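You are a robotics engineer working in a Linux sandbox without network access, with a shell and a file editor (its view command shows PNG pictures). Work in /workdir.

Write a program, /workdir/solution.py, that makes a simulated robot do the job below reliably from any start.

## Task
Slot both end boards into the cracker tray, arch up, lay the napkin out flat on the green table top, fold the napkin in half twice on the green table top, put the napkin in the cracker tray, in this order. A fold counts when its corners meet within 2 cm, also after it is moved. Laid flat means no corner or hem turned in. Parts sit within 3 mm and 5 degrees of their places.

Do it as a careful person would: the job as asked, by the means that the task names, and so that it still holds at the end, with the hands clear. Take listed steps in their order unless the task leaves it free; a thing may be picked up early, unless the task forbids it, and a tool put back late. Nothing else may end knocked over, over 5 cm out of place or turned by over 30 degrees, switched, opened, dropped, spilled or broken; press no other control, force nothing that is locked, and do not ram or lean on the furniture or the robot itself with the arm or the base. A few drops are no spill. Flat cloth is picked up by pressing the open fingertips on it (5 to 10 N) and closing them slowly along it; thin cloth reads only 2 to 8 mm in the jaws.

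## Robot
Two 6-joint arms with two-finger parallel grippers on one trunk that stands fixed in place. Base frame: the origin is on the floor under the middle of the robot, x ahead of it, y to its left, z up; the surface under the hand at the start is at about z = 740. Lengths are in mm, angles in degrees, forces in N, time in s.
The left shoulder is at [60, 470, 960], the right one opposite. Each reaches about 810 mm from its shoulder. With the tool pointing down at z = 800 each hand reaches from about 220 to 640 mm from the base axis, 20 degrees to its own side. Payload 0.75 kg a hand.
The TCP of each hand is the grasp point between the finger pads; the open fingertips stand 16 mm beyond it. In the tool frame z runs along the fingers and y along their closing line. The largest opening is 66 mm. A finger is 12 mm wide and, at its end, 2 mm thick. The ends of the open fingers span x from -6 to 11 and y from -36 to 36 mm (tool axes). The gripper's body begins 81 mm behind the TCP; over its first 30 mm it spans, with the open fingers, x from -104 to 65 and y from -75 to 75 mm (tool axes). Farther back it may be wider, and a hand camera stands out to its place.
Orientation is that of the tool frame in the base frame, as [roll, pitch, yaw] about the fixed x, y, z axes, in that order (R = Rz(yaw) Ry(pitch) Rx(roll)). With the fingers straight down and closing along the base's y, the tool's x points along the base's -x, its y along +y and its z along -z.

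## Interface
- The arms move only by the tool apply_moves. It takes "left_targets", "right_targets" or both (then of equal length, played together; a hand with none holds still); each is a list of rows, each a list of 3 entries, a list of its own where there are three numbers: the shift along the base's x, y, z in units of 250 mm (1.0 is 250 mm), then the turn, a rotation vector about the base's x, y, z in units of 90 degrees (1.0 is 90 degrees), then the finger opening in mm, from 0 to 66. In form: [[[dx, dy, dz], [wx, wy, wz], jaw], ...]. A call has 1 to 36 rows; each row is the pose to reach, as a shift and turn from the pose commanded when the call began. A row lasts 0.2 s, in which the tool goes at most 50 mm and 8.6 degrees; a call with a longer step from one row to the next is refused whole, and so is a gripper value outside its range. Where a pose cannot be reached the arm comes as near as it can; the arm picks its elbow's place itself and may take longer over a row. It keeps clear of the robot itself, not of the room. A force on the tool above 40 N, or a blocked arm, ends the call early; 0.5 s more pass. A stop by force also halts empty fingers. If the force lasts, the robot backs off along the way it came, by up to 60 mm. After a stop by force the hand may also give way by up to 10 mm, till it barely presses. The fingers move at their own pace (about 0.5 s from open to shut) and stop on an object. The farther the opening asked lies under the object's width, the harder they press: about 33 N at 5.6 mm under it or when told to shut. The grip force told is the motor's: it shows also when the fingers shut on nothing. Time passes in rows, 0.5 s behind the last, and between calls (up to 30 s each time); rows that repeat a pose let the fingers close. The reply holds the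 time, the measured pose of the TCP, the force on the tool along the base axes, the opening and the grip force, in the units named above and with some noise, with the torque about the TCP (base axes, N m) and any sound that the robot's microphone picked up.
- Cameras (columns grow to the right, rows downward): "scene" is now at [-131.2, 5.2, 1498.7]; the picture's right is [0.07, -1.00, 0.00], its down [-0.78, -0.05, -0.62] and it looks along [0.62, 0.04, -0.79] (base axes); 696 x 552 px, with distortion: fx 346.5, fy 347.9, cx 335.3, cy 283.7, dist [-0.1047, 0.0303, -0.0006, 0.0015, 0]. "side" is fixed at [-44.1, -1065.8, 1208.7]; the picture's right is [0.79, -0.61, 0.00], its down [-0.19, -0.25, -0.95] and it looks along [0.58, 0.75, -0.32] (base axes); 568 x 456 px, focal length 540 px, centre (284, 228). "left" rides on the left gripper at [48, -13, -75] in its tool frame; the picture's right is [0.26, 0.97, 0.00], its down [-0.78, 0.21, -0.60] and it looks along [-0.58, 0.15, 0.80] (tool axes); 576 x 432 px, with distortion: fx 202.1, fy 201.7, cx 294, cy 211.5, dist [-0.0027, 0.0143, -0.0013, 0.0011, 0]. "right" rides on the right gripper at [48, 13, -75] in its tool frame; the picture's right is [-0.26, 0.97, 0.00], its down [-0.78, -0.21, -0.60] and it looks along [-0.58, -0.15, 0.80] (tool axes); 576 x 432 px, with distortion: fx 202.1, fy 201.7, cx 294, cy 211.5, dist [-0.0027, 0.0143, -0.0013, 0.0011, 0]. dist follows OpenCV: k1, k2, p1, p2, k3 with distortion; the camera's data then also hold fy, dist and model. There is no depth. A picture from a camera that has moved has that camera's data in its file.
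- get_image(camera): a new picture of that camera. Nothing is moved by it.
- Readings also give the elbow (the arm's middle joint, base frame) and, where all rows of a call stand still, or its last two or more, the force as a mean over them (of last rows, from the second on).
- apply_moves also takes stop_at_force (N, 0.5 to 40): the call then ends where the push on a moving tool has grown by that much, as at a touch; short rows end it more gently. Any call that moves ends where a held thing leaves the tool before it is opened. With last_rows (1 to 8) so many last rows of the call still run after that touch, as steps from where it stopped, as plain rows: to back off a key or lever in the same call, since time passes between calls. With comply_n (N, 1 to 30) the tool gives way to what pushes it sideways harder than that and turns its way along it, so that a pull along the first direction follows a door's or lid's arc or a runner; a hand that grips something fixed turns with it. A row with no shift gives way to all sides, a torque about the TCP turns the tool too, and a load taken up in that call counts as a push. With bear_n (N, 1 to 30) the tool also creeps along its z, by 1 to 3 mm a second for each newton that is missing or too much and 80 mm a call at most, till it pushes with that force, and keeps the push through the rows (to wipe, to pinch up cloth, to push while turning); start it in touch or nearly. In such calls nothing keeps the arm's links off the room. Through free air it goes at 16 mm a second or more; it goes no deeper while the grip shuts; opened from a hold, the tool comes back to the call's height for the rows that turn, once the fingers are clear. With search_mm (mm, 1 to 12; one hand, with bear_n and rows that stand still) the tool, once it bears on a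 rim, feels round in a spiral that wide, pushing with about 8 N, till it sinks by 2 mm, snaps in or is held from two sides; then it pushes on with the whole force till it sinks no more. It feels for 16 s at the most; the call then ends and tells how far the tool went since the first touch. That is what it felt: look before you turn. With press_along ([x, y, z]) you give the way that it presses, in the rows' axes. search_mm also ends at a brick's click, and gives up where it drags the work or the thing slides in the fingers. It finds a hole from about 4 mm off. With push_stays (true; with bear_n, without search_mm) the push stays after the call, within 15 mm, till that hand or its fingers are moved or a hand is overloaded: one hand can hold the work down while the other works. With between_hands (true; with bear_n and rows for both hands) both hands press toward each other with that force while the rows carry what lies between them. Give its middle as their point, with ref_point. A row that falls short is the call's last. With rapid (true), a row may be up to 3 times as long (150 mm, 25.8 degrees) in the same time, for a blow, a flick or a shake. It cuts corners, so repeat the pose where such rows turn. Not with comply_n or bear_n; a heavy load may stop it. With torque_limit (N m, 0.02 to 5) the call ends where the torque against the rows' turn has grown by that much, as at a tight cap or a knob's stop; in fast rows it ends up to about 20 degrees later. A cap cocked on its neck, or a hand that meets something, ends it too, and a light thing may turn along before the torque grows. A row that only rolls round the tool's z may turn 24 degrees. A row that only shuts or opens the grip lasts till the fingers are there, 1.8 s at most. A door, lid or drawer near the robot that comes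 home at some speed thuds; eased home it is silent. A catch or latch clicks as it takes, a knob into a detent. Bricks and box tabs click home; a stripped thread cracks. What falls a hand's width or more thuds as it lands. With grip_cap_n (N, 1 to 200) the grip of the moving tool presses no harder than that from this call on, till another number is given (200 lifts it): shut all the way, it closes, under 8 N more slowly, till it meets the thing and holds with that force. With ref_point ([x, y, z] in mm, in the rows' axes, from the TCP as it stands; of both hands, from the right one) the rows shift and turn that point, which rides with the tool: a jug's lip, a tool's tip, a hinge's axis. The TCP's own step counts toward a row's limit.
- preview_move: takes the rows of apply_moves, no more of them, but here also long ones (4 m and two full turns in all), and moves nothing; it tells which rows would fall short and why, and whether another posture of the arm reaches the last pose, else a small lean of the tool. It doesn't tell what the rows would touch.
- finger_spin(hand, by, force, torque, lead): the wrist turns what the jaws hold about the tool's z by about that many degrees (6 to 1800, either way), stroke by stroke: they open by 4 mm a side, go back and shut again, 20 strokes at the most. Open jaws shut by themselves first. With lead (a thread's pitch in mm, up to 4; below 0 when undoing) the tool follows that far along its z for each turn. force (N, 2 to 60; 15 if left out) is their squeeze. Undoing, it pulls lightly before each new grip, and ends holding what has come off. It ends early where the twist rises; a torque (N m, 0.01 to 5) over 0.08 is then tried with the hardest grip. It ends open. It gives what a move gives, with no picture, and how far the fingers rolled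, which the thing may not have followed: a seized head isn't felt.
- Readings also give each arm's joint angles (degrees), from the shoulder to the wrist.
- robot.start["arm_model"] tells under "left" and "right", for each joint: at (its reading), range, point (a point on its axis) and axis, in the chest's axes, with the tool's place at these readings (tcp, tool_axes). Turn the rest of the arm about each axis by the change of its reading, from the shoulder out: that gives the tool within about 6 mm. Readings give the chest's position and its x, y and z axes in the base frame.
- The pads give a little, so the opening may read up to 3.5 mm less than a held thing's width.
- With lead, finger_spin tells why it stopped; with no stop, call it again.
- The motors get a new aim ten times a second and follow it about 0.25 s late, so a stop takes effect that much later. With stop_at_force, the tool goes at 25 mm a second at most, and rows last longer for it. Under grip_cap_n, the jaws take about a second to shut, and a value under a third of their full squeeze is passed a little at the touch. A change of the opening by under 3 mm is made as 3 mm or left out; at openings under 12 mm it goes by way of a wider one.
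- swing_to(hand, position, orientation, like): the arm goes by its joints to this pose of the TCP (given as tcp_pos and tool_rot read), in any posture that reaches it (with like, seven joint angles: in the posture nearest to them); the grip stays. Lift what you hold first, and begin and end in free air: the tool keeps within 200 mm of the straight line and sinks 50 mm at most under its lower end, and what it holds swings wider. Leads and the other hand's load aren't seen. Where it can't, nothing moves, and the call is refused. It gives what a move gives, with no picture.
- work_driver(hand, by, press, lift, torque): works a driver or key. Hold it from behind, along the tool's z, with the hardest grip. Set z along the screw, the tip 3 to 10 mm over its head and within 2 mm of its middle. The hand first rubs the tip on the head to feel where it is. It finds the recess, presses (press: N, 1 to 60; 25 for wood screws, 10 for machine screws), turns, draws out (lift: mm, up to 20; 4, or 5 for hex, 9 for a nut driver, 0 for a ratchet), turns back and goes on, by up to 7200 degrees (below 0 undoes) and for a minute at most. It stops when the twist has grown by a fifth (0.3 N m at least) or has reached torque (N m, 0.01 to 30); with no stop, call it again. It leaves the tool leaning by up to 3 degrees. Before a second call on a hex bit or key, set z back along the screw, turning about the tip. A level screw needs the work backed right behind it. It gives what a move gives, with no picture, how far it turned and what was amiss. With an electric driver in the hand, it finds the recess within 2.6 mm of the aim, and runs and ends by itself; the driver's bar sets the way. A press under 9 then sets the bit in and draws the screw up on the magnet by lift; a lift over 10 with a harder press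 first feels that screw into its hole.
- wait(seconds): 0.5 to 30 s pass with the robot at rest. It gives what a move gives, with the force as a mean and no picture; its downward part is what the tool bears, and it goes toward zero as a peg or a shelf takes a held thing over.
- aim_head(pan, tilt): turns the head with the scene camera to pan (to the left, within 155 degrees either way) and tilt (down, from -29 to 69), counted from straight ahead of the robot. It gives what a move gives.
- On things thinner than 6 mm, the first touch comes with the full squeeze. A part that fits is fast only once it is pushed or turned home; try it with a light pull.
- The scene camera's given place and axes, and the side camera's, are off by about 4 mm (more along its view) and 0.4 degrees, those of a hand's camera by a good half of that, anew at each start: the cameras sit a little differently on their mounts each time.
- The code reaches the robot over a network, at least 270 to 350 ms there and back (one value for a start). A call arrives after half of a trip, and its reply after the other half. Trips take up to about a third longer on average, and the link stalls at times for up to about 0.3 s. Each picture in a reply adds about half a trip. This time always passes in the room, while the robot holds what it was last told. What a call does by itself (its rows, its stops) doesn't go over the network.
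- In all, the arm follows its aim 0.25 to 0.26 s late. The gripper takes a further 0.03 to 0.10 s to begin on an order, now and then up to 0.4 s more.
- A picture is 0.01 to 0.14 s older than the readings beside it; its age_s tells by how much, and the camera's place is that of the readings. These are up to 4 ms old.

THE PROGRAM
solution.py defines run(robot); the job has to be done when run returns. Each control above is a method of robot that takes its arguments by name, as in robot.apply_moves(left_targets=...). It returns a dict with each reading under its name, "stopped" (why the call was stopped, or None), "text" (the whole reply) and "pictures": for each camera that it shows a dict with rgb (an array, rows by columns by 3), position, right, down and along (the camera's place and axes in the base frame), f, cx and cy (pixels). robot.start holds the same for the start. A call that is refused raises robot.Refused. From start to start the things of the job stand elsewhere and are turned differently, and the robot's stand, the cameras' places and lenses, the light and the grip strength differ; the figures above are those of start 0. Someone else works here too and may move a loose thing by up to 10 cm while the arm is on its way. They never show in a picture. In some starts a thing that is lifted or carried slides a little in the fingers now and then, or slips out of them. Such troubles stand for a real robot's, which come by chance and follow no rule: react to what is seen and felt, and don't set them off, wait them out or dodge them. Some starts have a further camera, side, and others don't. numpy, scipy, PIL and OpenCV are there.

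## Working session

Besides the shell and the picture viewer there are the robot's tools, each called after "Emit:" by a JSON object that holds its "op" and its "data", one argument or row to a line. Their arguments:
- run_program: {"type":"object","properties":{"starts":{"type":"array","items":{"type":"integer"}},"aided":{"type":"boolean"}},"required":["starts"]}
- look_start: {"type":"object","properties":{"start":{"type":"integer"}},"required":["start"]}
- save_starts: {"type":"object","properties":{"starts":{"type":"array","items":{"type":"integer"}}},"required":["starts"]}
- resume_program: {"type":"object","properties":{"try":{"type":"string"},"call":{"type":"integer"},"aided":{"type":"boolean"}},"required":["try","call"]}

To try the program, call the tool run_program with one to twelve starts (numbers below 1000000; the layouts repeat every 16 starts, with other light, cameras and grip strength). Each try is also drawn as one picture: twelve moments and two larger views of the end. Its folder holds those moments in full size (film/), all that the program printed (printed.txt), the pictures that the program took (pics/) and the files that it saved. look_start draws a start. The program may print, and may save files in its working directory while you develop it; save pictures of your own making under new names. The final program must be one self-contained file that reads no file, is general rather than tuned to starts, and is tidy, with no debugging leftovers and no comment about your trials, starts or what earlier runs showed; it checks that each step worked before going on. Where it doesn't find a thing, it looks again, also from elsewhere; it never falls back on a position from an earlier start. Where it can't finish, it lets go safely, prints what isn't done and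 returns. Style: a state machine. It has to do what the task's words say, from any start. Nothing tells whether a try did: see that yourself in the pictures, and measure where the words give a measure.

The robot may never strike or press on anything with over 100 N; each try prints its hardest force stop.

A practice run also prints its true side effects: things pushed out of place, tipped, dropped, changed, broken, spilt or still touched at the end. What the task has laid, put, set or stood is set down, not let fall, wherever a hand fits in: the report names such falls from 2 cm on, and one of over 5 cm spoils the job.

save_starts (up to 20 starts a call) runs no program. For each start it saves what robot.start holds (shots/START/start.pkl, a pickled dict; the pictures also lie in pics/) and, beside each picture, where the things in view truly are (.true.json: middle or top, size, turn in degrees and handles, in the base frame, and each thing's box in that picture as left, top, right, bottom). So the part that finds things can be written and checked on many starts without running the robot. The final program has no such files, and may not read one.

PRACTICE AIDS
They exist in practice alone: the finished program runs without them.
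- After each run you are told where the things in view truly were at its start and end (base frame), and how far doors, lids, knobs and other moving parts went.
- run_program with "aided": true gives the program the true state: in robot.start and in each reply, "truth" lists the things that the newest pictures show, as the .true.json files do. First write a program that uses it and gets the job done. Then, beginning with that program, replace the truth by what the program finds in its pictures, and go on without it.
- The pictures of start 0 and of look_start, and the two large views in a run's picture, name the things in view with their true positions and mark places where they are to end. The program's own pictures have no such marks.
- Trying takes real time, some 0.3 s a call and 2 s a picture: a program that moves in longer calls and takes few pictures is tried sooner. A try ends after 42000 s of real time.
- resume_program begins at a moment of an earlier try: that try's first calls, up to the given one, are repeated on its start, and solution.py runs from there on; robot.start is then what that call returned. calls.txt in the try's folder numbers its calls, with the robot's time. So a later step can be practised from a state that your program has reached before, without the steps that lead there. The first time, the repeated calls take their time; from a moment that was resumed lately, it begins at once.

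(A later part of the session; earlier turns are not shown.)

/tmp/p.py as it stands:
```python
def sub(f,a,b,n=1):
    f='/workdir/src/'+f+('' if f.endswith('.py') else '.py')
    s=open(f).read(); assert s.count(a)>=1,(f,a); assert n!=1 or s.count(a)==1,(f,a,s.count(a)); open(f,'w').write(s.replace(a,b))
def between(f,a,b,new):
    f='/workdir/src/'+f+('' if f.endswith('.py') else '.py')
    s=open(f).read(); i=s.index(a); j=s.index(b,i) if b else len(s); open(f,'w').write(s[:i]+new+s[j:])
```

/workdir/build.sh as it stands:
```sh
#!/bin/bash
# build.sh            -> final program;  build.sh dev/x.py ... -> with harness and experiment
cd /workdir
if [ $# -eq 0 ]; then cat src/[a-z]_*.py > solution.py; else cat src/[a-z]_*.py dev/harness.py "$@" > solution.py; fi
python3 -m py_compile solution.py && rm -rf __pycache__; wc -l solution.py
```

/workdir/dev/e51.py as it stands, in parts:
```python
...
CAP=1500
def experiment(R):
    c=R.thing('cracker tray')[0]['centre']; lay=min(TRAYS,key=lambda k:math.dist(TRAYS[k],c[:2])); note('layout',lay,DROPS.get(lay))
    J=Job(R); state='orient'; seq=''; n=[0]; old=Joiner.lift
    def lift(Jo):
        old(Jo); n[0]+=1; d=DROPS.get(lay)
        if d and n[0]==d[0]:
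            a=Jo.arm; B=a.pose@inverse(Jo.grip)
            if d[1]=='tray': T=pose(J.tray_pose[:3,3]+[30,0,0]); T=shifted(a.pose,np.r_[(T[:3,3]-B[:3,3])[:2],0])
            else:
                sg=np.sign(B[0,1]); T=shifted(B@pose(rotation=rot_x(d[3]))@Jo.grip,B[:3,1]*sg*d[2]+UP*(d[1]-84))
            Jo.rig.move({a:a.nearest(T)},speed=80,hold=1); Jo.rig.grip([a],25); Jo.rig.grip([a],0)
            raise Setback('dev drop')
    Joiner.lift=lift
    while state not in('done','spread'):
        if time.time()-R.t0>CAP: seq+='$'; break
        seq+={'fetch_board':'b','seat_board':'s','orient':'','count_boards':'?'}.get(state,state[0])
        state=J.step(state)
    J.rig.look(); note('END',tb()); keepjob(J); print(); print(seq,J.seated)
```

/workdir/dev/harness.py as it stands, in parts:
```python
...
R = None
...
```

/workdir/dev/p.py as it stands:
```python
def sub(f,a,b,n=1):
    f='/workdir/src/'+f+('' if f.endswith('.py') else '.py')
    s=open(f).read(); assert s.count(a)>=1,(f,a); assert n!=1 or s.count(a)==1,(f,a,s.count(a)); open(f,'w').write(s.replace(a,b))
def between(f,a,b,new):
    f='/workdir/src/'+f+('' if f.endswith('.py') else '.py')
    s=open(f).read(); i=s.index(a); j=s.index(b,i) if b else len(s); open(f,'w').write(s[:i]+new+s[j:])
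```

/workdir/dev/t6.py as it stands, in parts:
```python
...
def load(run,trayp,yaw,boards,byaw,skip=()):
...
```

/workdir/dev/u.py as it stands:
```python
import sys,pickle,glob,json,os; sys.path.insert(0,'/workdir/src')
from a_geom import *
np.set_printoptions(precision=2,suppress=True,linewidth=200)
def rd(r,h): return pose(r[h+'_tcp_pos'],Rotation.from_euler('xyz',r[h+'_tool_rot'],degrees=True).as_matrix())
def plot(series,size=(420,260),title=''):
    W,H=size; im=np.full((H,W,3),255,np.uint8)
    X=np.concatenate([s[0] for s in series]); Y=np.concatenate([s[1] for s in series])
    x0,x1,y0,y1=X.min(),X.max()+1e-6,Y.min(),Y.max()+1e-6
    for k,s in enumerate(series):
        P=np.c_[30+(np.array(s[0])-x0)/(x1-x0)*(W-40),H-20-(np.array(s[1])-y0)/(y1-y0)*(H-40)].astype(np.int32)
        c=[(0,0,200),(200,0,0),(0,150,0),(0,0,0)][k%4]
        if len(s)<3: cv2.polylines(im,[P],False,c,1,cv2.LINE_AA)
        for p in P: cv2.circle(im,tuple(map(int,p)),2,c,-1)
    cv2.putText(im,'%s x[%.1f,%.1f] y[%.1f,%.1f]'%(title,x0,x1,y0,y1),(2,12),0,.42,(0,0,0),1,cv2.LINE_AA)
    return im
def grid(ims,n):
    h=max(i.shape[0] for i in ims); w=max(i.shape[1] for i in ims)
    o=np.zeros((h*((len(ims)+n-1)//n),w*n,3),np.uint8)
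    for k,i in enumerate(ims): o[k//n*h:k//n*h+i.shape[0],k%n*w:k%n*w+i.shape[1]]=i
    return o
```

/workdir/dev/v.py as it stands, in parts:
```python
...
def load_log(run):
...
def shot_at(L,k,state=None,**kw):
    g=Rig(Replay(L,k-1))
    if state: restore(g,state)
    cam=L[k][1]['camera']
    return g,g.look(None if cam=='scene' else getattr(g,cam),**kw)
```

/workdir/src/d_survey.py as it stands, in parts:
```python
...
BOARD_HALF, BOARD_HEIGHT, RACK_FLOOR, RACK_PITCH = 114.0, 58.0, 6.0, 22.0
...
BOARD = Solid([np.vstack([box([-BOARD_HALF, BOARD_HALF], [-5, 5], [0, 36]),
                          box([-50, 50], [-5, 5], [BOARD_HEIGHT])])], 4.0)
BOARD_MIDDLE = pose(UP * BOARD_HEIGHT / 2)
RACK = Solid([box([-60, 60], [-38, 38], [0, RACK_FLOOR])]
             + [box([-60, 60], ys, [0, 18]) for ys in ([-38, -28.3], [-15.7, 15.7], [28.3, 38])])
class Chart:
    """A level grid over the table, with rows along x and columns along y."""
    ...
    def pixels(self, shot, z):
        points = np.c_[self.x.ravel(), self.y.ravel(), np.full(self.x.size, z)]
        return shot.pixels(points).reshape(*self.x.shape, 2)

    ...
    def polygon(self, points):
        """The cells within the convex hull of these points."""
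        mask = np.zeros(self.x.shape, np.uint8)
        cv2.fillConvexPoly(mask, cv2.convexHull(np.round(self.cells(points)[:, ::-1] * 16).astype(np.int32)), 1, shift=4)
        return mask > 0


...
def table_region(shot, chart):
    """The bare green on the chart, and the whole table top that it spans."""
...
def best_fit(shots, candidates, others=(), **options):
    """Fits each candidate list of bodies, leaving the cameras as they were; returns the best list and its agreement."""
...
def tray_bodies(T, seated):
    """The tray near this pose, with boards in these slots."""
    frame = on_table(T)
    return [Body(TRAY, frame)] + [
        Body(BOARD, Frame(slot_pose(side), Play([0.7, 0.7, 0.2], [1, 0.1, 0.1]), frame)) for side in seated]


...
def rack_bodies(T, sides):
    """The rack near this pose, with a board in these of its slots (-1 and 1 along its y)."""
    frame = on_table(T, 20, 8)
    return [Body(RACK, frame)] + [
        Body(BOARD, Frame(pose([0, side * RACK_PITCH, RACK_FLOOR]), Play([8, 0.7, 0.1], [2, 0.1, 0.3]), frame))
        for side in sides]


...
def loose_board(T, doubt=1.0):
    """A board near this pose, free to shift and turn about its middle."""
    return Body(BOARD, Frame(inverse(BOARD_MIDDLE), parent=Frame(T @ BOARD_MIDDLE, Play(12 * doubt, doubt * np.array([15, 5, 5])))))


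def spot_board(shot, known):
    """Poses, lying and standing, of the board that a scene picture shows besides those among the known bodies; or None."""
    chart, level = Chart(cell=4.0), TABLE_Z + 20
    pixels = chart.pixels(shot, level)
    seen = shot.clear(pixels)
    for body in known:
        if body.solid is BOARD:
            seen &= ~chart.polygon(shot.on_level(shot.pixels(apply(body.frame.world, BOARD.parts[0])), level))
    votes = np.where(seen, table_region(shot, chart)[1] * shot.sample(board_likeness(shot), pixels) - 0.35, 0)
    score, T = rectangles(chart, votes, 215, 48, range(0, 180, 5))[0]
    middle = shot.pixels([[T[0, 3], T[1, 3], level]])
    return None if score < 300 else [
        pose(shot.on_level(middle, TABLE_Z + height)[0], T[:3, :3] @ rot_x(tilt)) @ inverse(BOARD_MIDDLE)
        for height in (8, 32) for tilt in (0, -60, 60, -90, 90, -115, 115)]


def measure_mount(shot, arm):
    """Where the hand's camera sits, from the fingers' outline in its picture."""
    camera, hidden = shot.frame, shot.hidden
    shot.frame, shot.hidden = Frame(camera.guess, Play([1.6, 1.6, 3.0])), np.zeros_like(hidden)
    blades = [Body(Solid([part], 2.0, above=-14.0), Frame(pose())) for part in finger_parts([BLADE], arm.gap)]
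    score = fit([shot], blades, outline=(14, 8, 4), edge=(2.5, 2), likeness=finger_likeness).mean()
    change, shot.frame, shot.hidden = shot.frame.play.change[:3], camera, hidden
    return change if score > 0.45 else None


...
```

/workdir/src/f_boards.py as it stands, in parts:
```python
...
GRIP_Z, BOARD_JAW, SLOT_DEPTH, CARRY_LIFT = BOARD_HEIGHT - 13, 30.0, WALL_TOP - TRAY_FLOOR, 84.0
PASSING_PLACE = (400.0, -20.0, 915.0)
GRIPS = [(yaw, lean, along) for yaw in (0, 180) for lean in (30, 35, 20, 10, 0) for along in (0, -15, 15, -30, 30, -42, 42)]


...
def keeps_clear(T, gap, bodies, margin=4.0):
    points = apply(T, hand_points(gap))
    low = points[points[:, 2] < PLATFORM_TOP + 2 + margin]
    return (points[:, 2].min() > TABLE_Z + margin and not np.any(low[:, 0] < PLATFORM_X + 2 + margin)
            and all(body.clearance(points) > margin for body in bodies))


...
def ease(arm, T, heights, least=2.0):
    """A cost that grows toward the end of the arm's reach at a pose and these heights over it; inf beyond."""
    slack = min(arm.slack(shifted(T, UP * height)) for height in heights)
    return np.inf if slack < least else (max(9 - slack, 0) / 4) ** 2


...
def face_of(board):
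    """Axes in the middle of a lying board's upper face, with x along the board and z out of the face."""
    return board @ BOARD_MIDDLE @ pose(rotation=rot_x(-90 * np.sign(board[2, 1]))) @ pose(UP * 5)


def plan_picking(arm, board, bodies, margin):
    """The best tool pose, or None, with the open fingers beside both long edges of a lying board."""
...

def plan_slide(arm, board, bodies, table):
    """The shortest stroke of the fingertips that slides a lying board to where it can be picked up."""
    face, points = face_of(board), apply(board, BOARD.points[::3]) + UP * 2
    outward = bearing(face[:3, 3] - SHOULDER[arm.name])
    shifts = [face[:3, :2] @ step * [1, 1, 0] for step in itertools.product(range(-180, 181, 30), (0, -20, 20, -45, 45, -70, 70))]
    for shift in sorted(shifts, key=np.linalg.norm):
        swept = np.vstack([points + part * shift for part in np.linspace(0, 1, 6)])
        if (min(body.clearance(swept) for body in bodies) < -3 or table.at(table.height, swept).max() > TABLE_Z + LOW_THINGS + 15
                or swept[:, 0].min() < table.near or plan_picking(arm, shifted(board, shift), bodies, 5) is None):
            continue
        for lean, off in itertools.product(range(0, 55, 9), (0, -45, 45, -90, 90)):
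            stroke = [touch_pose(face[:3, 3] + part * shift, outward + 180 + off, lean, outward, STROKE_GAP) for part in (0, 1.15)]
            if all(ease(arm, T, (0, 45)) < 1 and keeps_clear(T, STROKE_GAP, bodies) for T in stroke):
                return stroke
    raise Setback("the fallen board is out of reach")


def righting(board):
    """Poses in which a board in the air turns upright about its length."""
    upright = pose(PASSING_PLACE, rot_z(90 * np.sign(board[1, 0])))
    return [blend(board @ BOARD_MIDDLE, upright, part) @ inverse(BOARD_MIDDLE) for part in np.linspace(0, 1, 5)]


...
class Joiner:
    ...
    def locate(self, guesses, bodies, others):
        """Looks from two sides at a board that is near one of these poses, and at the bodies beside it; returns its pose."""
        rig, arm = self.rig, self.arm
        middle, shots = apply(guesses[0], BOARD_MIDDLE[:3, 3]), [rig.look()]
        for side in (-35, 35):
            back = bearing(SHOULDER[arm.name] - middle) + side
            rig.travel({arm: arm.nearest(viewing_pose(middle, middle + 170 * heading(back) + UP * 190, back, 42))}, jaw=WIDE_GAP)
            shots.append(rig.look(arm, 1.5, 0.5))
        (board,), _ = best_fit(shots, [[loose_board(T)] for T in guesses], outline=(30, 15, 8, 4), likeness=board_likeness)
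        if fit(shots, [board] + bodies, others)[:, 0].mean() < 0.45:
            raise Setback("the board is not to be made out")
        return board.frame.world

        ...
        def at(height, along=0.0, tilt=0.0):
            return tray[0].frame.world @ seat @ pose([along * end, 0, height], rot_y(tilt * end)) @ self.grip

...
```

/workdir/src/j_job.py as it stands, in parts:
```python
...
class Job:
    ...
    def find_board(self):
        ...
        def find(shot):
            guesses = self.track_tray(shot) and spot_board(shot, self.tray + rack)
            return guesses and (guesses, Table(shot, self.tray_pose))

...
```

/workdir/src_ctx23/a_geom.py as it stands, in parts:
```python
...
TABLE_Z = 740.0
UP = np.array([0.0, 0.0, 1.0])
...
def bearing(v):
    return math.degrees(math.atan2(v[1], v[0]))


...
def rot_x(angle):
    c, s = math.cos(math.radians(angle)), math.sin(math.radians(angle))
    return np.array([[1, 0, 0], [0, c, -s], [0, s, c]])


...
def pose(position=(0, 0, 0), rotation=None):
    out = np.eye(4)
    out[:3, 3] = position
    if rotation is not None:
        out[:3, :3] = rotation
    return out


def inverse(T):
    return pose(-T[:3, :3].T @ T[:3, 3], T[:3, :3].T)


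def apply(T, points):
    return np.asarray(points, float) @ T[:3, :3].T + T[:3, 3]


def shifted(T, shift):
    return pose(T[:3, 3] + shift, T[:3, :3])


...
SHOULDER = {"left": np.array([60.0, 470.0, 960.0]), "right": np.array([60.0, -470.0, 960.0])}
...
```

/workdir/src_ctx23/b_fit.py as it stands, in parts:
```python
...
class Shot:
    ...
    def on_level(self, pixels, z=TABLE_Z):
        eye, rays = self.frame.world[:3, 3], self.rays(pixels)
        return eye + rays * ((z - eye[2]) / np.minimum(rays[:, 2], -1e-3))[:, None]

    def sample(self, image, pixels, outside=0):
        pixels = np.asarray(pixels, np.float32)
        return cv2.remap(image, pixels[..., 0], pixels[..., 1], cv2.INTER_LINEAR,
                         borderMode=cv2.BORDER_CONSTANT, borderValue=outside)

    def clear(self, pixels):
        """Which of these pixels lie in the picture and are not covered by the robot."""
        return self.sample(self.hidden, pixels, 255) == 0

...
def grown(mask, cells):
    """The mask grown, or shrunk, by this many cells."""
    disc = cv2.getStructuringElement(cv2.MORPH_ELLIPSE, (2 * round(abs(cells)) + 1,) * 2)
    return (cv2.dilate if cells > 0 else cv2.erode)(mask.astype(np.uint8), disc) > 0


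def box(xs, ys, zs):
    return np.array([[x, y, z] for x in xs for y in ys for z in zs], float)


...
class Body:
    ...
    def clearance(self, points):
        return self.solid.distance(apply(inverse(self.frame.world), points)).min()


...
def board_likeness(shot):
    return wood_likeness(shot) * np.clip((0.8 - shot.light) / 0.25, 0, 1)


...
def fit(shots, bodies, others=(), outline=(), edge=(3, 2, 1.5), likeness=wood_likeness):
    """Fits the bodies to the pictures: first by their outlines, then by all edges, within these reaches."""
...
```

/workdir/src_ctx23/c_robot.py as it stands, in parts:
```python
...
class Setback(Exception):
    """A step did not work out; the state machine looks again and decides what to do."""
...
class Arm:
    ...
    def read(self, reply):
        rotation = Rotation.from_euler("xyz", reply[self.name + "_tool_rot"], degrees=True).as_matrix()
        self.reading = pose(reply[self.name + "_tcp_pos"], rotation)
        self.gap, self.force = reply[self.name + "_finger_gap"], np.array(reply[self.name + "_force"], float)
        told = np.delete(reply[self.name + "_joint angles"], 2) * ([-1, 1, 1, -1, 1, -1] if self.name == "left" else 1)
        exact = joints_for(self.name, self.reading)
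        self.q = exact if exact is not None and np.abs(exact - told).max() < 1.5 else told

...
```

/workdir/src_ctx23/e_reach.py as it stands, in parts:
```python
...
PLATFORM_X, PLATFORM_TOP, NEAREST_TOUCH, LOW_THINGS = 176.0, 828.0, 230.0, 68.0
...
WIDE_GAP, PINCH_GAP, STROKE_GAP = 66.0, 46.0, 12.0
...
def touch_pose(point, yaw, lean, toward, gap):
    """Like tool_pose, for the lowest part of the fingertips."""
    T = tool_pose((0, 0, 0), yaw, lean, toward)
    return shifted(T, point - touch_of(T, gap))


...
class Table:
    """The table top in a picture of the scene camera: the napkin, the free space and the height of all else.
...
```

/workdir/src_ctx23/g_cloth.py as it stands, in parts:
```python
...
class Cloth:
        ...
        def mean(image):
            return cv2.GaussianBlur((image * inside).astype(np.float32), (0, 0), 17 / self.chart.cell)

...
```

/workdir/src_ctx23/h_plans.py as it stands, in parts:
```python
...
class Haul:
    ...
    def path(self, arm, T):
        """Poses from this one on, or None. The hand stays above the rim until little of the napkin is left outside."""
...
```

```bash
cd /workdir; for s in 66 67 68 72; do echo == $s; grep -n -A14 -m1 '===== find_board' runs/091_start$s/dev.txt | cut -c1-260; done; echo; grep -A60 -m1 '===== find_board' runs/091_start71/dev.txt | cut -c1-250
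```

```text
== 66
31:[63 t111 r119] ===== find_board
32-[64 t111 r120] spot [667. 272. 748.] yaw 75 tilt 0 [('crack', [419.0, -344.0, 761.0], 176.0, 0), ('end b', [411.0, -460.0, 777.0], -4.0, 0), ('end b', [656.0, -336.0, 787.0], -121.0, 0)]
33-[65 t111 r121] SETBACK in locate a pose is out of the right arm's reach
34-[65 t111 r121] SETBACK in find_board a pose is out of the right arm's reach
35-[65 t111 r121] ===== count_boards
36-[69 t118 r125] ===== find_board
37-[70 t118 r126] spot [667. 272. 748.] yaw 75 tilt 0 [('crack', [419.0, -344.0, 761.0], 176.0, 0), ('end b', [411.0, -460.0, 777.0], -4.0, 0), ('end b', [656.0, -336.0, 787.0], -121.0, 0)]
38-[71 t118 r128] SETBACK in locate a pose is out of the right arm's reach
39-[71 t118 r128] SETBACK in find_board a pose is out of the right arm's reach
40-[71 t118 r128] ===== count_boards
41-[75 t124 r132] ===== find_board
42-[76 t124 r133] spot [667. 272. 748.] yaw 75 tilt 0 [('crack', [419.0, -344.0, 761.0], 176.0, 0), ('end b', [411.0, -460.0, 777.0], -4.0, 0), ('end b', [656.0, -336.0, 787.0], -121.0, 0)]
43-[77 t124 r134] SETBACK in locate a pose is out of the right arm's reach
44-[77 t124 r134] SETBACK in find_board a pose is out of the right arm's reach
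45-[77 t124 r134] ===== count_boards
== 67
17:[37 t70 r73] ===== find_board
18-[38 t70 r75] spot [797. 256. 748.] yaw 65 tilt 0 [('crack', [424.0, -257.0, 761.0], -95.0, 0), ('end b', [641.0, -157.0, 787.0], -101.0, 0), ('end b', [660.0, -161.0, 775.0], -100.0, 0)]
19-[39 t70 r77] SETBACK in locate a pose is out of the right arm's reach
20-[39 t70 r77] SETBACK in find_board a pose is out of the right arm's reach
21-[39 t70 r77] ===== count_boards
22-[43 t77 r81] ===== find_board
23-[44 t77 r82] spot [797. 256. 748.] yaw 65 tilt 0 [('crack', [424.0, -257.0, 761.0], -95.0, 0), ('end b', [641.0, -157.0, 787.0], -101.0, 0), ('end b', [660.0, -161.0, 775.0], -100.0, 0)]
24-[45 t77 r84] SETBACK in locate a pose is out of the right arm's reach
25-[45 t77 r84] SETBACK in find_board a pose is out of the right arm's reach
26-[45 t77 r84] ===== count_boards
27-[49 t84 r88] ===== find_board
28-[50 t84 r89] spot [797. 256. 748.] yaw 65 tilt 0 [('crack', [424.0, -257.0, 761.0], -95.0, 0), ('end b', [641.0, -157.0, 787.0], -101.0, 0), ('end b', [660.0, -161.0, 775.0], -100.0, 0)]
29-[51 t84 r91] SETBACK in locate a pose is out of the right arm's reach
30-[51 t84 r91] SETBACK in find_board a pose is out of the right arm's reach
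31-[51 t84 r91] ===== count_boards
== 68
15:[33 t67 r66] ===== find_board
16-[34 t67 r68] spot [772. 187. 748.] yaw 60 tilt 0 [('crack', [351.0, -256.0, 761.0], -86.0, 0), ('end b', [557.0, -154.0, 775.0], -110.0, 0), ('end b', [606.0, -149.0, 775.0], -110.0, 0)]
17-[35 t67 r70] SETBACK in locate a pose is out of the right arm's reach
18-[35 t67 r70] SETBACK in find_board a pose is out of the right arm's reach
19-[35 t67 r70] ===== count_boards
20-[39 t74 r75] ===== find_board
21-[40 t74 r76] spot [772. 187. 748.] yaw 60 tilt 0 [('crack', [351.0, -256.0, 761.0], -86.0, 0), ('end b', [557.0, -154.0, 775.0], -110.0, 0), ('end b', [606.0, -149.0, 775.0], -110.0, 0)]
22-[41 t74 r78] SETBACK in locate a pose is out of the right arm's reach
23-[41 t74 r78] SETBACK in find_board a pose is out of the right arm's reach
24-[41 t74 r78] ===== count_boards
25-[45 t82 r83] ===== find_board
26-[46 t82 r85] spot [772. 187. 748.] yaw 60 tilt 0 [('crack', [351.0, -256.0, 761.0], -86.0, 0), ('end b', [557.0, -154.0, 775.0], -110.0, 0), ('end b', [606.0, -149.0, 775.0], -110.0, 0)]
27-[47 t82 r86] SETBACK in locate a pose is out of the right arm's reach
28-[47 t82 r86] SETBACK in find_board a pose is out of the right arm's reach
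29-[47 t82 r86] ===== count_boards
== 72
33:[58 t106 r110] ===== find_board
34-[59 t106 r111] spot [ 744. -228.  748.] yaw 95 tilt 0 [('crack', [374.0, -250.0, 761.0], -87.0, 0), ('end b', [259.0, -256.0, 777.0], -87.0, 0), ('end b', [746.0, -231.0, 745.0], -89.0, 90)]
35-[64 t119 r120] located [ 753. -231.  744.] yaw 92 tilt 90 [('crack', [374.0, -250.0, 761.0], -87.0, 0), ('end b', [259.0, -256.0, 777.0], -87.0, 0), ('end b', [746.0, -231.0, 745.0], -89.0, 90)]
36-[64 t119 r120] plan_picking False
37-[64 t119 r120] SETBACK in find_board the fallen board is out of reach
38-[64 t119 r120] ===== count_boards
39-[68 t128 r127] ===== find_board
40-[69 t128 r128] spot [ 744. -228.  748.] yaw 95 tilt 0 [('crack', [374.0, -250.0, 761.0], -87.0, 0), ('end b', [259.0, -256.0, 777.0], -87.0, 0), ('end b', [746.0, -231.0, 745.0], -89.0, 90)]
41-[74 t140 r137] located [ 753. -231.  744.] yaw 92 tilt 90 [('crack', [374.0, -250.0, 761.0], -87.0, 0), ('end b', [259.0, -256.0, 777.0], -87.0, 0), ('end b', [746.0, -231.0, 745.0], -89.0, 90)]
42-[74 t140 r137] plan_picking False
43-[74 t140 r138] SETBACK in find_board the fallen board is out of reach
44-[74 t140 r138] ===== count_boards
45-[78 t149 r144] ===== find_board
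46-[79 t149 r145] spot [ 744. -228.  748.] yaw 95 tilt 0 [('crack', [374.0, -250.0, 761.0], -87.0, 0), ('end b', [259.0, -256.0, 777.0], -87.0, 0), ('end b', [746.0, -231.0, 745.0], -89.0, 90)]
47-[84 t161 r155] located [ 753. -231.  744.] yaw 92 tilt 90 [('crack', [374.0, -250.0, 761.0], -87.0, 0), ('end b', [259.0, -256.0, 777.0], -87.0, 0), ('end b', [746.0, -231.0, 745.0], -89.0, 90)]

[35 t70 r69] ===== find_board
[36 t70 r71] spot [ 651. -232.  748.] yaw 75 tilt 0 [('crack', [462.0, -347.0, 761.0], 92.0, 0), ('end b', [638.0, -227.0, 763.0], -107.0, 90), ('end b', [688.0, -239.0, 775.0], -101.0, 0)]
[41 t83 r82] located [ 639. -228.  763.] yaw 73 tilt 90 [('crack', [462.0, -347.0, 761.0], 92.0, 0), ('end b', [638.0, -227.0, 763.0], -107.0, 90), ('end b', [688.0, -239.0, 775.0], -101.0, 0)]
[41 t83 r82] plan_picking True
[41 t83 r82] close on r [ 629. -259.] yaw -107 lean 10 [-31.5 -13.9  29. ]
[44 t87 r86] watch [[90.0], [75.0]] drift [ 0.4  0.2 -0.1] [-0.1 -0.   0.1]
[44 t87 r86]    fit [([665.5, -236.5, 763.0], 73.1)] [] true [('crack', [462.0, -347.0, 761.0], 92.0, 0), ('end b', [638.0, -227.0, 763.0], -107.0, 90), ('end b', [688.0, -239.0, 775.0], -101.0, 0)]
[51 t97 r94] closed gap 57.1 [-29.3 -13.7  29.3] [('crack', [462.0, -347.0, 761.0], 92.0, 0), ('end b', [638.0, -227.0, 763.0], -107.0, 90), ('end b', [688.0, -239.0, 775.0], -101.0, 0)]
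[53 t100 r98] lifted 57.1 [('crack', [462.0, -347.0, 761.0], 92.0, 0), ('end b', [637.0, -226.0, 861.0], -107.0, 90), ('end b', [688.0, -239.0, 775.0], -101.0, 0)]
[53 t100 r98] ===== pass_board
[57 t113 r110] passed 9.2 [-2.8  3.6  1.4] [ 2.8  0.  -2.7]
[58 t113 r111] ===== take_back
[62 t125 r122] upright [398. -19. 912.] yaw 90 tilt 0 9.2
[67 t135 r133] located [399. -18. 915.] yaw 89 tilt 3 [('crack', [462.0, -347.0, 761.0], 92.0, 0), ('end b', [398.0, -17.0, 914.0], -90.0, 2), ('end b', [688.0, -239.0, 775.0], -101.0, 0)]
[67 t135 r133] close on r [399. -10.] yaw 90 lean 28 askew [-3.6  0.  42.9]
[70 t144 r142] watch [[66.0], [58.0]] drift [ 0.9 -0.5  0.3] [-0.1 -0.6 -0.1]
[70 t144 r142]    fit [([395.9, -18.3, 884.4], 89.8)] [] true [('crack', [462.0, -347.0, 761.0], 92.0, 0), ('end b', [398.0, -16.0, 913.0], -90.0, 2), ('end b', [688.0, -239.0, 775.0], -101.0, 0)]
[74 t151 r148] closed gap 9.2 [-3.4 -1.4 43.1] [('crack', [462.0, -347.0, 761.0], 92.0, 0), ('end b', [398.0, -16.0, 912.0], -90.0, 2), ('end b', [688.0, -239.0, 775.0], -101.0, 0)]
[74 t151 r148] took gap 9.2 F [-0.5 -1.5 -0.1] [-3.4 -0.  43.1] [('crack', [462.0, -347.0, 761.0], 92.0, 0), ('end b', [398.0, -16.0, 912.0], -90.0, 2), ('end b', [688.0, -239.0, 775.0], -101.0, 0)]
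[78 t159 r157] ===== seat_board
[81 t165 r163] watch [[89.0, 89.0], [83.0, 93.0]] drift [ 0.2 -0.4 -0.6] [ 0.2 -0.2  0.2]
[81 t165 r163]    fit [([461.0, -347.7, 740.0], 92.5), ([341.9, -355.4, 799.9], 92.7)] [array([-0.5,  0.2, -0.4,  0.1, -0.3, -0.1])] true [('crack', [462.0, -347.0, 761.0], 92.0, 0), ('end b', [342.0, -353.0, 829.0], -88.0, 1), ('end b', [688.0, -239
[82 t167 r165] go err [ 2.1 -0.5  1.1] [ 0.1 -0.4 -0.2] F [-4.1 -1.   0.4] gap 9.2
[84 t171 r169] go err [-0.   0.1 -0.2] [ 0.1  0.3 -0.1] F [ 1.6 -0.1  2.3] gap 9.2
[85 t172 r170] go err [-0.1 -0.7 -1.2] [0.  0.1 0. ] F [1.3 0.2 1.8] gap 9.2
[88 t174 r175] watch [[82.0, 80.0], [85.0, 74.0]] drift [-0.1 -0.  -0.3] [-0.3 -0.1 -0.3]
[88 t174 r175]    fit [([461.0, -345.9, 740.0], 92.2), ([345.6, -350.1, 747.2], 92.0)] [array([-0.4,  0. ,  0.4,  0.1,  0.5,  0.1])] true [('crack', [462.0, -345.0, 761.0], 92.0, 0), ('end b', [346.0, -349.0, 777.0], -88.0, 1), ('end b', [688.0, -239
[90 t178 r177] seated [('crack', [462.0, -345.0, 761.0], 92.0, 0), ('end b', [346.0, -349.0, 777.0], -88.0, 0), ('end b', [688.0, -239.0, 775.0], -101.0, 0)]
[90 t178 r177] ===== fetch_board
[92 t184 r182] close on r [ 684. -261.] yaw 81 lean 36 askew [33.4 -2.4 42.4]
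[95 t191 r188] watch [[90.0, 75.0], [61.0, 100.0]] drift [ 0.2 -0.2 -0.6] [-0.1 -0.1  0.1]
[95 t191 r188]    fit [([687.4, -239.5, 746.0], -100.8), ([665.9, -235.6, 740.0], -101.0)] [] true [('crack', [462.0, -345.0, 761.0], 92.0, 0), ('end b', [346.0, -349.0, 777.0], -88.0, 0), ('end b', [688.0, -239.0, 775.0], -101.0, 0)]
[102 t201 r194] closed gap 9.2 [30.2  0.2 48. ] [('crack', [462.0, -345.0, 761.0], 92.0, 0), ('end b', [346.0, -349.0, 777.0], -88.0, 0), ('end b', [690.0, -238.0, 776.0], -100.0, 10)]
[102 t201 r194] took gap 9.2 F [ 6.3  0.4 -0.2] [30.2  0.  48. ] [('crack', [462.0, -345.0, 761.0], 92.0, 0), ('end b', [346.0, -349.0, 777.0], -88.0, 0), ('end b', [690.0, -238.0, 776.0], -100.0, 10)]
[102 t201 r194] plan pull 0.0 0.0
[104 t204 r197] lifted 9.2 [('crack', [462.0, -345.0, 761.0], 92.0, 0), ('end b', [346.0, -349.0, 777.0], -88.0, 0), ('end b', [690.0, -239.0, 857.0], -100.0, 10)]
[104 t204 r197] ===== seat_board
[107 t207 r201] watch [[90.0, 80.0, 84.0], [87.0, 94.0, 68.0]] drift [-0.   0.  -0.2] [-0.  -0.1  0.1]
[107 t207 r201]    fit [([460.8, -346.2, 740.0], 92.1), ([344.7, -350.3, 748.0], 92.2), ([578.4, -340.2, 799.8], -87.2)] [array([ 0.3, -0.1, -0.5,  0. , -0.1,  0.1])] true [('crack', [462.0, -345.0, 761.0], 92.0, 0), ('end b', [346.0, -349.0, 777.0],
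[108 t209 r203] go err [-1.4  2.5 -1.8] [-0.2  0.   0.3] F [ 8.4 -0.9 -4. ] gap 9.2
[111 t215 r208] go err [-1.5  1.9  1.8] [0.3 0.4 0.3] F [-1.6  0.2  3. ] gap 9.2
[112 t216 r210] go err [0.8 2.3 5. ] [ 0.7 -0.4  0.2] F [-1.3  1.1 10.7] gap 9.2
[114 t220 r214] SETBACK in seat the board did not go into its slot
[114 t220 r214] SETBACK in seat_board the board did not go into its slot
[114 t220 r214] ===== count_boards
[114 t220 r214] lifted 9.2 [('crack', [462.0, -345.0, 761.0], 92.0, 0), ('end b', [346.0, -349.0, 777.0], -88.0, 0), ('end b', [579.0, -342.0, 834.0], -88.0, 9)]
[115 t220 r215] ===== seat_board
[118 t223 r219] watch [[95.0, 81.0, 92.0], [84.0, 94.0, 76.0]] drift [ 0.1  0.1 -0.2] [-0.1 -0.   0.1]
[118 t223 r219]    fit [([461.1, -346.7, 740.0], 92.0), ([344.8, -350.7, 748.0], 92.1), ([578.5, -351.7, 800.2], -88.7)] [array([ 3.6, -0.3, -3. , -0.2, -0.5, -0.1])] true [('crack', [462.0, -345.0, 761.0], 92.0, 0), ('end b', [346.0, -349.0, 777.0],
[121 t226 r222] watch [[93.0, 84.0, 88.0], [86.0, 95.0, 66.0]] drift [ 0.3  0.1 -0. ] [-0.3 -0.1  0.1]
[121 t226 r222]    fit [([460.9, -346.5, 740.0], 92.0), ([344.8, -350.4, 748.0], 92.0), ([576.4, -343.1, 802.6], -87.6)] [array([ 0.1, -0. ,  0.1, -0.1,  0.2, -0. ])] true [('crack', [462.0, -345.0, 761.0], 92.0, 0), ('end b', [346.0, -349.0, 777.0],
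[122 t228 r224] go err [ 0.7 -0.3 -1. ] [ 0.2 -0.3 -0.2] F [ 8.2 -1.5 -3.5] gap 9.2
[124 t233 r229] go err [1.5 0.8 1.3] [-0.4 -0.1  0.3] F [-5.5  0.1  1.1] gap 9.2
[125 t235 r231] go err [ 0.5  0.6 -0.1] [-0.1 -0.2 -0.1] F [2.  0.6 2. ] gap 9.2
[128 t237 r235] watch [[86.0, 92.0, 77.0], [83.0, 96.0, 72.0]] drift [ 0.1 -0.2 -0. ] [-0.  -0.2 -0.1]
[128 t237 r235]    fit [([461.3, -345.8, 740.0], 92.0), ([345.3, -349.8, 748.1], 92.0), ([576.9, -340.5, 748.0], -88.2)] [array([-0.1, -0. ,  0.4, -0.1, -0.8,  0.1])] true [('crack', [462.0, -345.0, 761.0], 92.0, 0), ('end b', [346.0, -348.0, 777.0],
[130 t241 r237] seated [('crack', [462.0, -345.0, 761.0], 92.0, 0), ('end b', [346.0, -348.0, 777.0], -88.0, 0), ('end b', [578.0, -340.0, 777.0], -88.0, 0)]
[131 t241 r238] END [('crack', [462.0, -345.0, 761.0], 92.0, 0), ('end b', [346.0, -348.0, 777.0], -88.0, 0), ('end b', [578.0, -340.0, 777.0], -88.0, 0)]
```

```bash
cd /workdir; cat > dev/t80.py <<'E'
from v import *
import sys
ims=[]
for s,k,st in ((66,64,63),(67,38,37),(68,34,33),(72,59,58)):
    L=load_log(f'091_start{s}'); g,shot=shot_at(L,k,f'/workdir/runs/091_start{s}/state_{st}.pkl')
    c=shot.pixels([[640,-150,760]])[0].astype(int)
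    im=shot.rgb[max(c[1]-100,0):c[1]+100,c[0]-190:c[0]+130,::-1].astype(np.uint8)
    ims.append(cv2.resize(im,(640,400),interpolation=cv2.INTER_CUBIC))
cv2.imwrite('/workdir/v/a.png',np.vstack([np.hstack(ims[:2]),np.hstack(ims[2:])]))
E
cd dev; python3 t80.py
```

```text
(no output)
```

View /workdir/v/a.png

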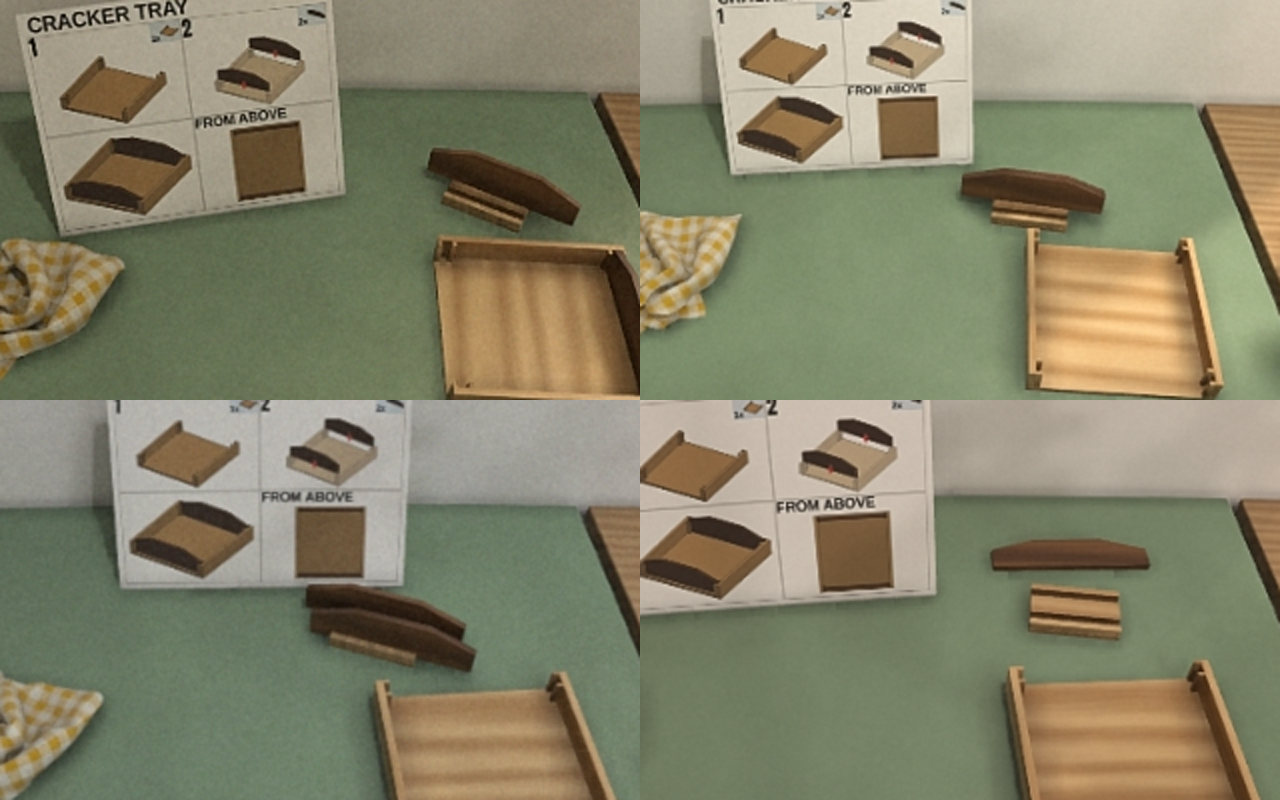

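```bash
cd /workdir; python3 - <<'E'
import sys; sys.path.insert(0,'dev')
from p import *
between('d_survey','def spot_board','def measure_mount','''def spot_board(shot, known):
    """Likely poses of a board that is missing from the known bodies: where a scene picture shows one, and in the rack."""
    chart, level = Chart(cell=4.0), TABLE_Z + 20
    pixels = chart.pixels(shot, level)
    seen = shot.clear(pixels)
    for body in known:
        if body.solid is BOARD:
            seen &= ~chart.polygon(shot.on_level(shot.pixels(apply(body.frame.world, BOARD.parts[0])), level))
    handy = table_region(shot, chart)[1] & (np.hypot(chart.x - SHOULDER["right"][0], chart.y - SHOULDER["right"][1]) < 850)
    votes = np.where(seen, handy * shot.sample(board_likeness(shot), pixels) - 0.35, 0)
    score, T = rectangles(chart, votes, 215, 48, range(0, 180, 5))[0]
    middle = shot.pixels([[T[0, 3], T[1, 3], level]])
    return [pose(shot.on_level(middle, TABLE_Z + height)[0], T[:3, :3] @ rot_x(tilt)) @ inverse(BOARD_MIDDLE)
            for height in (8, 32) for tilt in (0, -60, 60, -90, 90, -115, 115) if score > 200] + [
        body.frame.world @ pose([0, aside, height]) for body in known if body.solid is RACK
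        for aside, height in ((-RACK_PITCH, RACK_FLOOR), (0, 18), (RACK_PITCH, RACK_FLOOR))]


''')
sub('j_job',"            return guesses and (guesses, Table(shot, self.tray_pose))","            return (guesses, Table(shot, self.tray_pose)) if guesses else None")
sub('f_boards','''        (board,), _ = best_fit(shots, [[loose_board(T)] for T in guesses], outline=(30, 15, 8, 4), likeness=board_likeness)
        if fit(shots, [board] + bodies, others)[:, 0].mean() < 0.45:
''','''        fits = [best_fit(shots, [[loose_board(T)]], outline=(30, 15, 8, 4), likeness=board_likeness) for T in guesses]
        fits += [best_fit(shots, [[loose_board(T)]], bodies, outline=(30, 15, 8, 4), likeness=board_likeness) for T in guesses[-3:]]
        board = max((score * all(body.clearance(apply(board.frame.world, BOARD_CORE)) > 0 for body in bodies), k, board)
                    for k, ((board,), score) in enumerate(fits))[2]
        if fit(shots, [board] + bodies, others)[:, 0].mean() < 0.45:
''')
sub('f_boards','PASSING_PLACE = (400.0, -20.0, 915.0)\n','PASSING_PLACE = (400.0, -20.0, 915.0)\nBOARD_CORE = box([-40, 0, 40], [0], [12, 40])\n')
between('f_boards','def plan_slide','def righting','''def plan_slide(arm, board, bodies, table):
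    """The shortest stroke of the fingertips that slides a lying board, along and then across, to where it can be picked up."""
    face, points = face_of(board), apply(board, BOARD.points[::3]) + UP * 2
    outward = bearing(face[:3, 3] - SHOULDER[arm.name])
    for step in sorted(itertools.product(range(-210, 211, 30), (0, -20, 20, -45, 45, -70, 70, -110, 110)), key=np.linalg.norm):
        shifts = np.cumsum([np.zeros(3), *(face[:3, :2] * step).T], axis=0) * [1, 1, 0]
        swept = np.vstack([points + shift for shift in np.linspace(shifts[:-1], shifts[1:], 5).reshape(-1, 3)])
        if (min(body.clearance(swept) for body in bodies) < -3 or table.at(table.height, swept).max() > TABLE_Z + LOW_THINGS + 15
                or swept[:, 0].min() < table.near or plan_picking(arm, shifted(board, shifts[-1]), bodies, 5) is None):
            continue
        for lean, off in itertools.product(range(0, 55, 9), (0, -45, 45, -90, 90)):
            stroke = [touch_pose(face[:3, 3] + 1.1 * shift, outward + 180 + off, lean, outward, STROKE_GAP) for shift in shifts]
            if all(ease(arm, T, (0, 45)) < 1 and keeps_clear(T, STROKE_GAP, bodies) for T in stroke):
                return stroke
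    raise Setback("the fallen board is out of reach")


''')
E
cat > dev/t80.py <<'E'
from v import *
import sys,time
old=rectangles
def rectangles(*a):
    r=old(*a); print('   score %.0f'%r[0][0],r[0][1][:2,3],end=' '); return r
for s in (66,67,68,72,71,64,53,57,70):
    d=f'/workdir/runs/091_start{s}'; k=int([l for l in open(d+'/dev.txt') if '===== find_board' in l][0].split()[0][1:])
    L=load_log(f'091_start{s}'); g,shot=shot_at(L,k+1,f'{d}/state_{k}.pkl'); S=pickle.load(open(f'{d}/state_{k}.pkl','rb')); V=S['vars']
    known=tray_bodies(S['tray'],V['seated'])+rack_bodies(V['rack'],V['racked'])
    import v; v.rectangles=rectangles
    print(s,len(v.spot_board(shot,known)),[t['centre'] for t in L[k+1][2]['truth'] if t['name']=='end board'])
E
cd dev; python3 t80.py
```

```text
   score 393 [ 346. -556.] 66 17 [[411.0, -460.0, 777.0], [656.0, -336.0, 787.0]]
   score 354 [ 338. -516.] 67 17 [[641.0, -157.0, 787.0], [660.0, -161.0, 775.0]]
   score 426 [ 562. -152.] 68 17 [[557.0, -154.0, 775.0], [606.0, -149.0, 775.0]]
   score 559 [ 730. -224.] 72 17 [[259.0, -256.0, 777.0], [746.0, -231.0, 745.0]]
   score 456 [ 638. -228.] 71 17 [[638.0, -227.0, 763.0], [688.0, -239.0, 775.0]]
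   score 454 [ 610. -292.] 64 17 [[600.0, -293.0, 787.0], [654.0, -301.0, 775.0]]
   score 471 [ 594. -224.] 53 17 [[588.0, -224.0, 769.0], [676.0, -242.0, 775.0]]
   score 488 [ 394. -272.] 57 17 [[398.0, -302.0, 777.0], [627.0, -206.0, 775.0]]
   score 519 [ 406. -340.] 70 17 [[380.0, -331.0, 793.0], [638.0, -246.0, 775.0]]
```

```bash
cd /workdir; python3 - <<'E'
import sys; sys.path.insert(0,'dev')
from p import *
sub('d_survey','''    handy = table_region(shot, chart)[1] & (np.hypot(chart.x - SHOULDER["right"][0], chart.y - SHOULDER["right"][1]) < 850)
    votes = np.where(seen, handy * shot.sample(board_likeness(shot), pixels) - 0.35, 0)
    score, T = rectangles(chart, votes, 215, 48, range(0, 180, 5))[0]
''','''    seen &= table_region(shot, chart)[1] & (np.hypot(chart.x - SHOULDER["right"][0], chart.y - SHOULDER["right"][1]) < 850)
    score, T = rectangles(chart, seen * shot.sample(board_likeness(shot), pixels), 215, 48, range(0, 180, 5))[0]
''')
sub('d_survey','if score > 200]','if score > 100]')
E
cd dev; python3 t80.py
```

```text
   score 270 [ 534. -340.] 66 17 [[411.0, -460.0, 777.0], [656.0, -336.0, 787.0]]
   score 181 [ 338. -508.] 67 17 [[641.0, -157.0, 787.0], [660.0, -161.0, 775.0]]
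   score 415 [ 562. -152.] 68 17 [[557.0, -154.0, 775.0], [606.0, -149.0, 775.0]]
   score 411 [ 730. -224.] 72 17 [[259.0, -256.0, 777.0], [746.0, -231.0, 745.0]]
   score 430 [ 638. -228.] 71 17 [[638.0, -227.0, 763.0], [688.0, -239.0, 775.0]]
   score 436 [ 610. -292.] 64 17 [[600.0, -293.0, 787.0], [654.0, -301.0, 775.0]]
   score 324 [ 594. -224.] 53 17 [[588.0, -224.0, 769.0], [676.0, -242.0, 775.0]]
   score 343 [ 394. -272.] 57 17 [[398.0, -302.0, 777.0], [627.0, -206.0, 775.0]]
   score 371 [ 406. -340.] 70 17 [[380.0, -331.0, 793.0], [638.0, -246.0, 775.0]]
```

```bash
cd /workdir; python3 - <<'E'
import sys; sys.path.insert(0,'dev')
from p import *
sub('d_survey','''    seen &= table_region(shot, chart)[1] & (np.hypot(chart.x - SHOULDER["right"][0], chart.y - SHOULDER["right"][1]) < 850)
    score, T = rectangles(chart, seen * shot.sample(board_likeness(shot), pixels), 215, 48, range(0, 180, 5))[0]
''','''    seen &= grown(table_region(shot, chart)[1], -3) & (np.hypot(chart.x - SHOULDER["right"][0], chart.y - SHOULDER["right"][1]) < 850)
    votes = seen * shot.sample(board_likeness(shot), pixels) ** 2
    score, T = max((rectangles(chart, votes, 230, width, range(0, 180, 5))[0] for width in (50, 76)), key=lambda found: found[0])
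''')
E
cd dev; python3 t80.py
```

```text
   score 341 [ 686. -340.]    score 797 [ 686. -340.] 66 17 [[411.0, -460.0, 777.0], [656.0, -336.0, 787.0]]
   score 157 [ 610. -172.]    score 192 [ 614. -172.] 67 17 [[641.0, -157.0, 787.0], [660.0, -161.0, 775.0]]
   score 473 [ 562. -152.]    score 520 [ 558. -152.] 68 17 [[557.0, -154.0, 775.0], [606.0, -149.0, 775.0]]
   score 570 [ 730. -228.]    score 658 [ 734. -228.] 72 17 [[259.0, -256.0, 777.0], [746.0, -231.0, 745.0]]
   score 507 [ 638. -228.]    score 653 [ 630. -228.] 71 17 [[638.0, -227.0, 763.0], [688.0, -239.0, 775.0]]
   score 531 [ 610. -296.]    score 622 [ 614. -300.] 64 17 [[600.0, -293.0, 787.0], [654.0, -301.0, 775.0]]
   score 448 [ 594. -228.]    score 811 [ 602. -228.] 53 17 [[588.0, -224.0, 769.0], [676.0, -242.0, 775.0]]
   score 376 [ 402. -316.]    score 444 [ 398. -316.] 57 17 [[398.0, -302.0, 777.0], [627.0, -206.0, 775.0]]
   score 524 [ 406. -340.]    score 633 [ 402. -340.] 70 17 [[380.0, -331.0, 793.0], [638.0, -246.0, 775.0]]
```

```bash
cd /workdir; python3 - <<'E'
import sys; sys.path.insert(0,'dev')
from p import *
sub('d_survey','''    votes = seen * shot.sample(board_likeness(shot), pixels) ** 2
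    score, T = max((rectangles(chart, votes, 230, width, range(0, 180, 5))[0] for width in (50, 76)), key=lambda found: found[0])
''','''    score, T = rectangles(chart, seen * shot.sample(board_likeness(shot), pixels) ** 2, 230, 76, range(0, 180, 5))[0]
''')
s=open('dev/e51.py').read()
i=s.index('DROPS='); j=s.index('CAP=')
s=s[:i]+"DROPS={0:(1,70,-15,25),2:(2,84,-20,0),3:(1,50,20,0),4:(2,50,25,15),5:(2,70,0,-25),6:(1,70,-30,25),8:(2,70,-10,25),9:(1,'tray',0,30),12:(1,70,-25,-25),15:(1,70,-30,25),10:(2,70,15,-25),13:(1,70,-10,-30)}\n"+s[j:]
s=s.replace("T=shifted(a.pose,np.r_[(T[:3,3]-B[:3,3])[:2],0])","T=shifted(B@pose(rotation=rot_x(d[3]))@Jo.grip,np.r_[(T[:3,3]-B[:3,3])[:2],0])")
s=s.replace("if time.time()-R.t0>CAP:","if time.time()-R.t0>CAP or J.setbacks['find_board']>2:")
open('dev/e51.py','w').write(s)
E
./build.sh dev/trace.py dev/e51.py
```

```text
3020 solution.py
```

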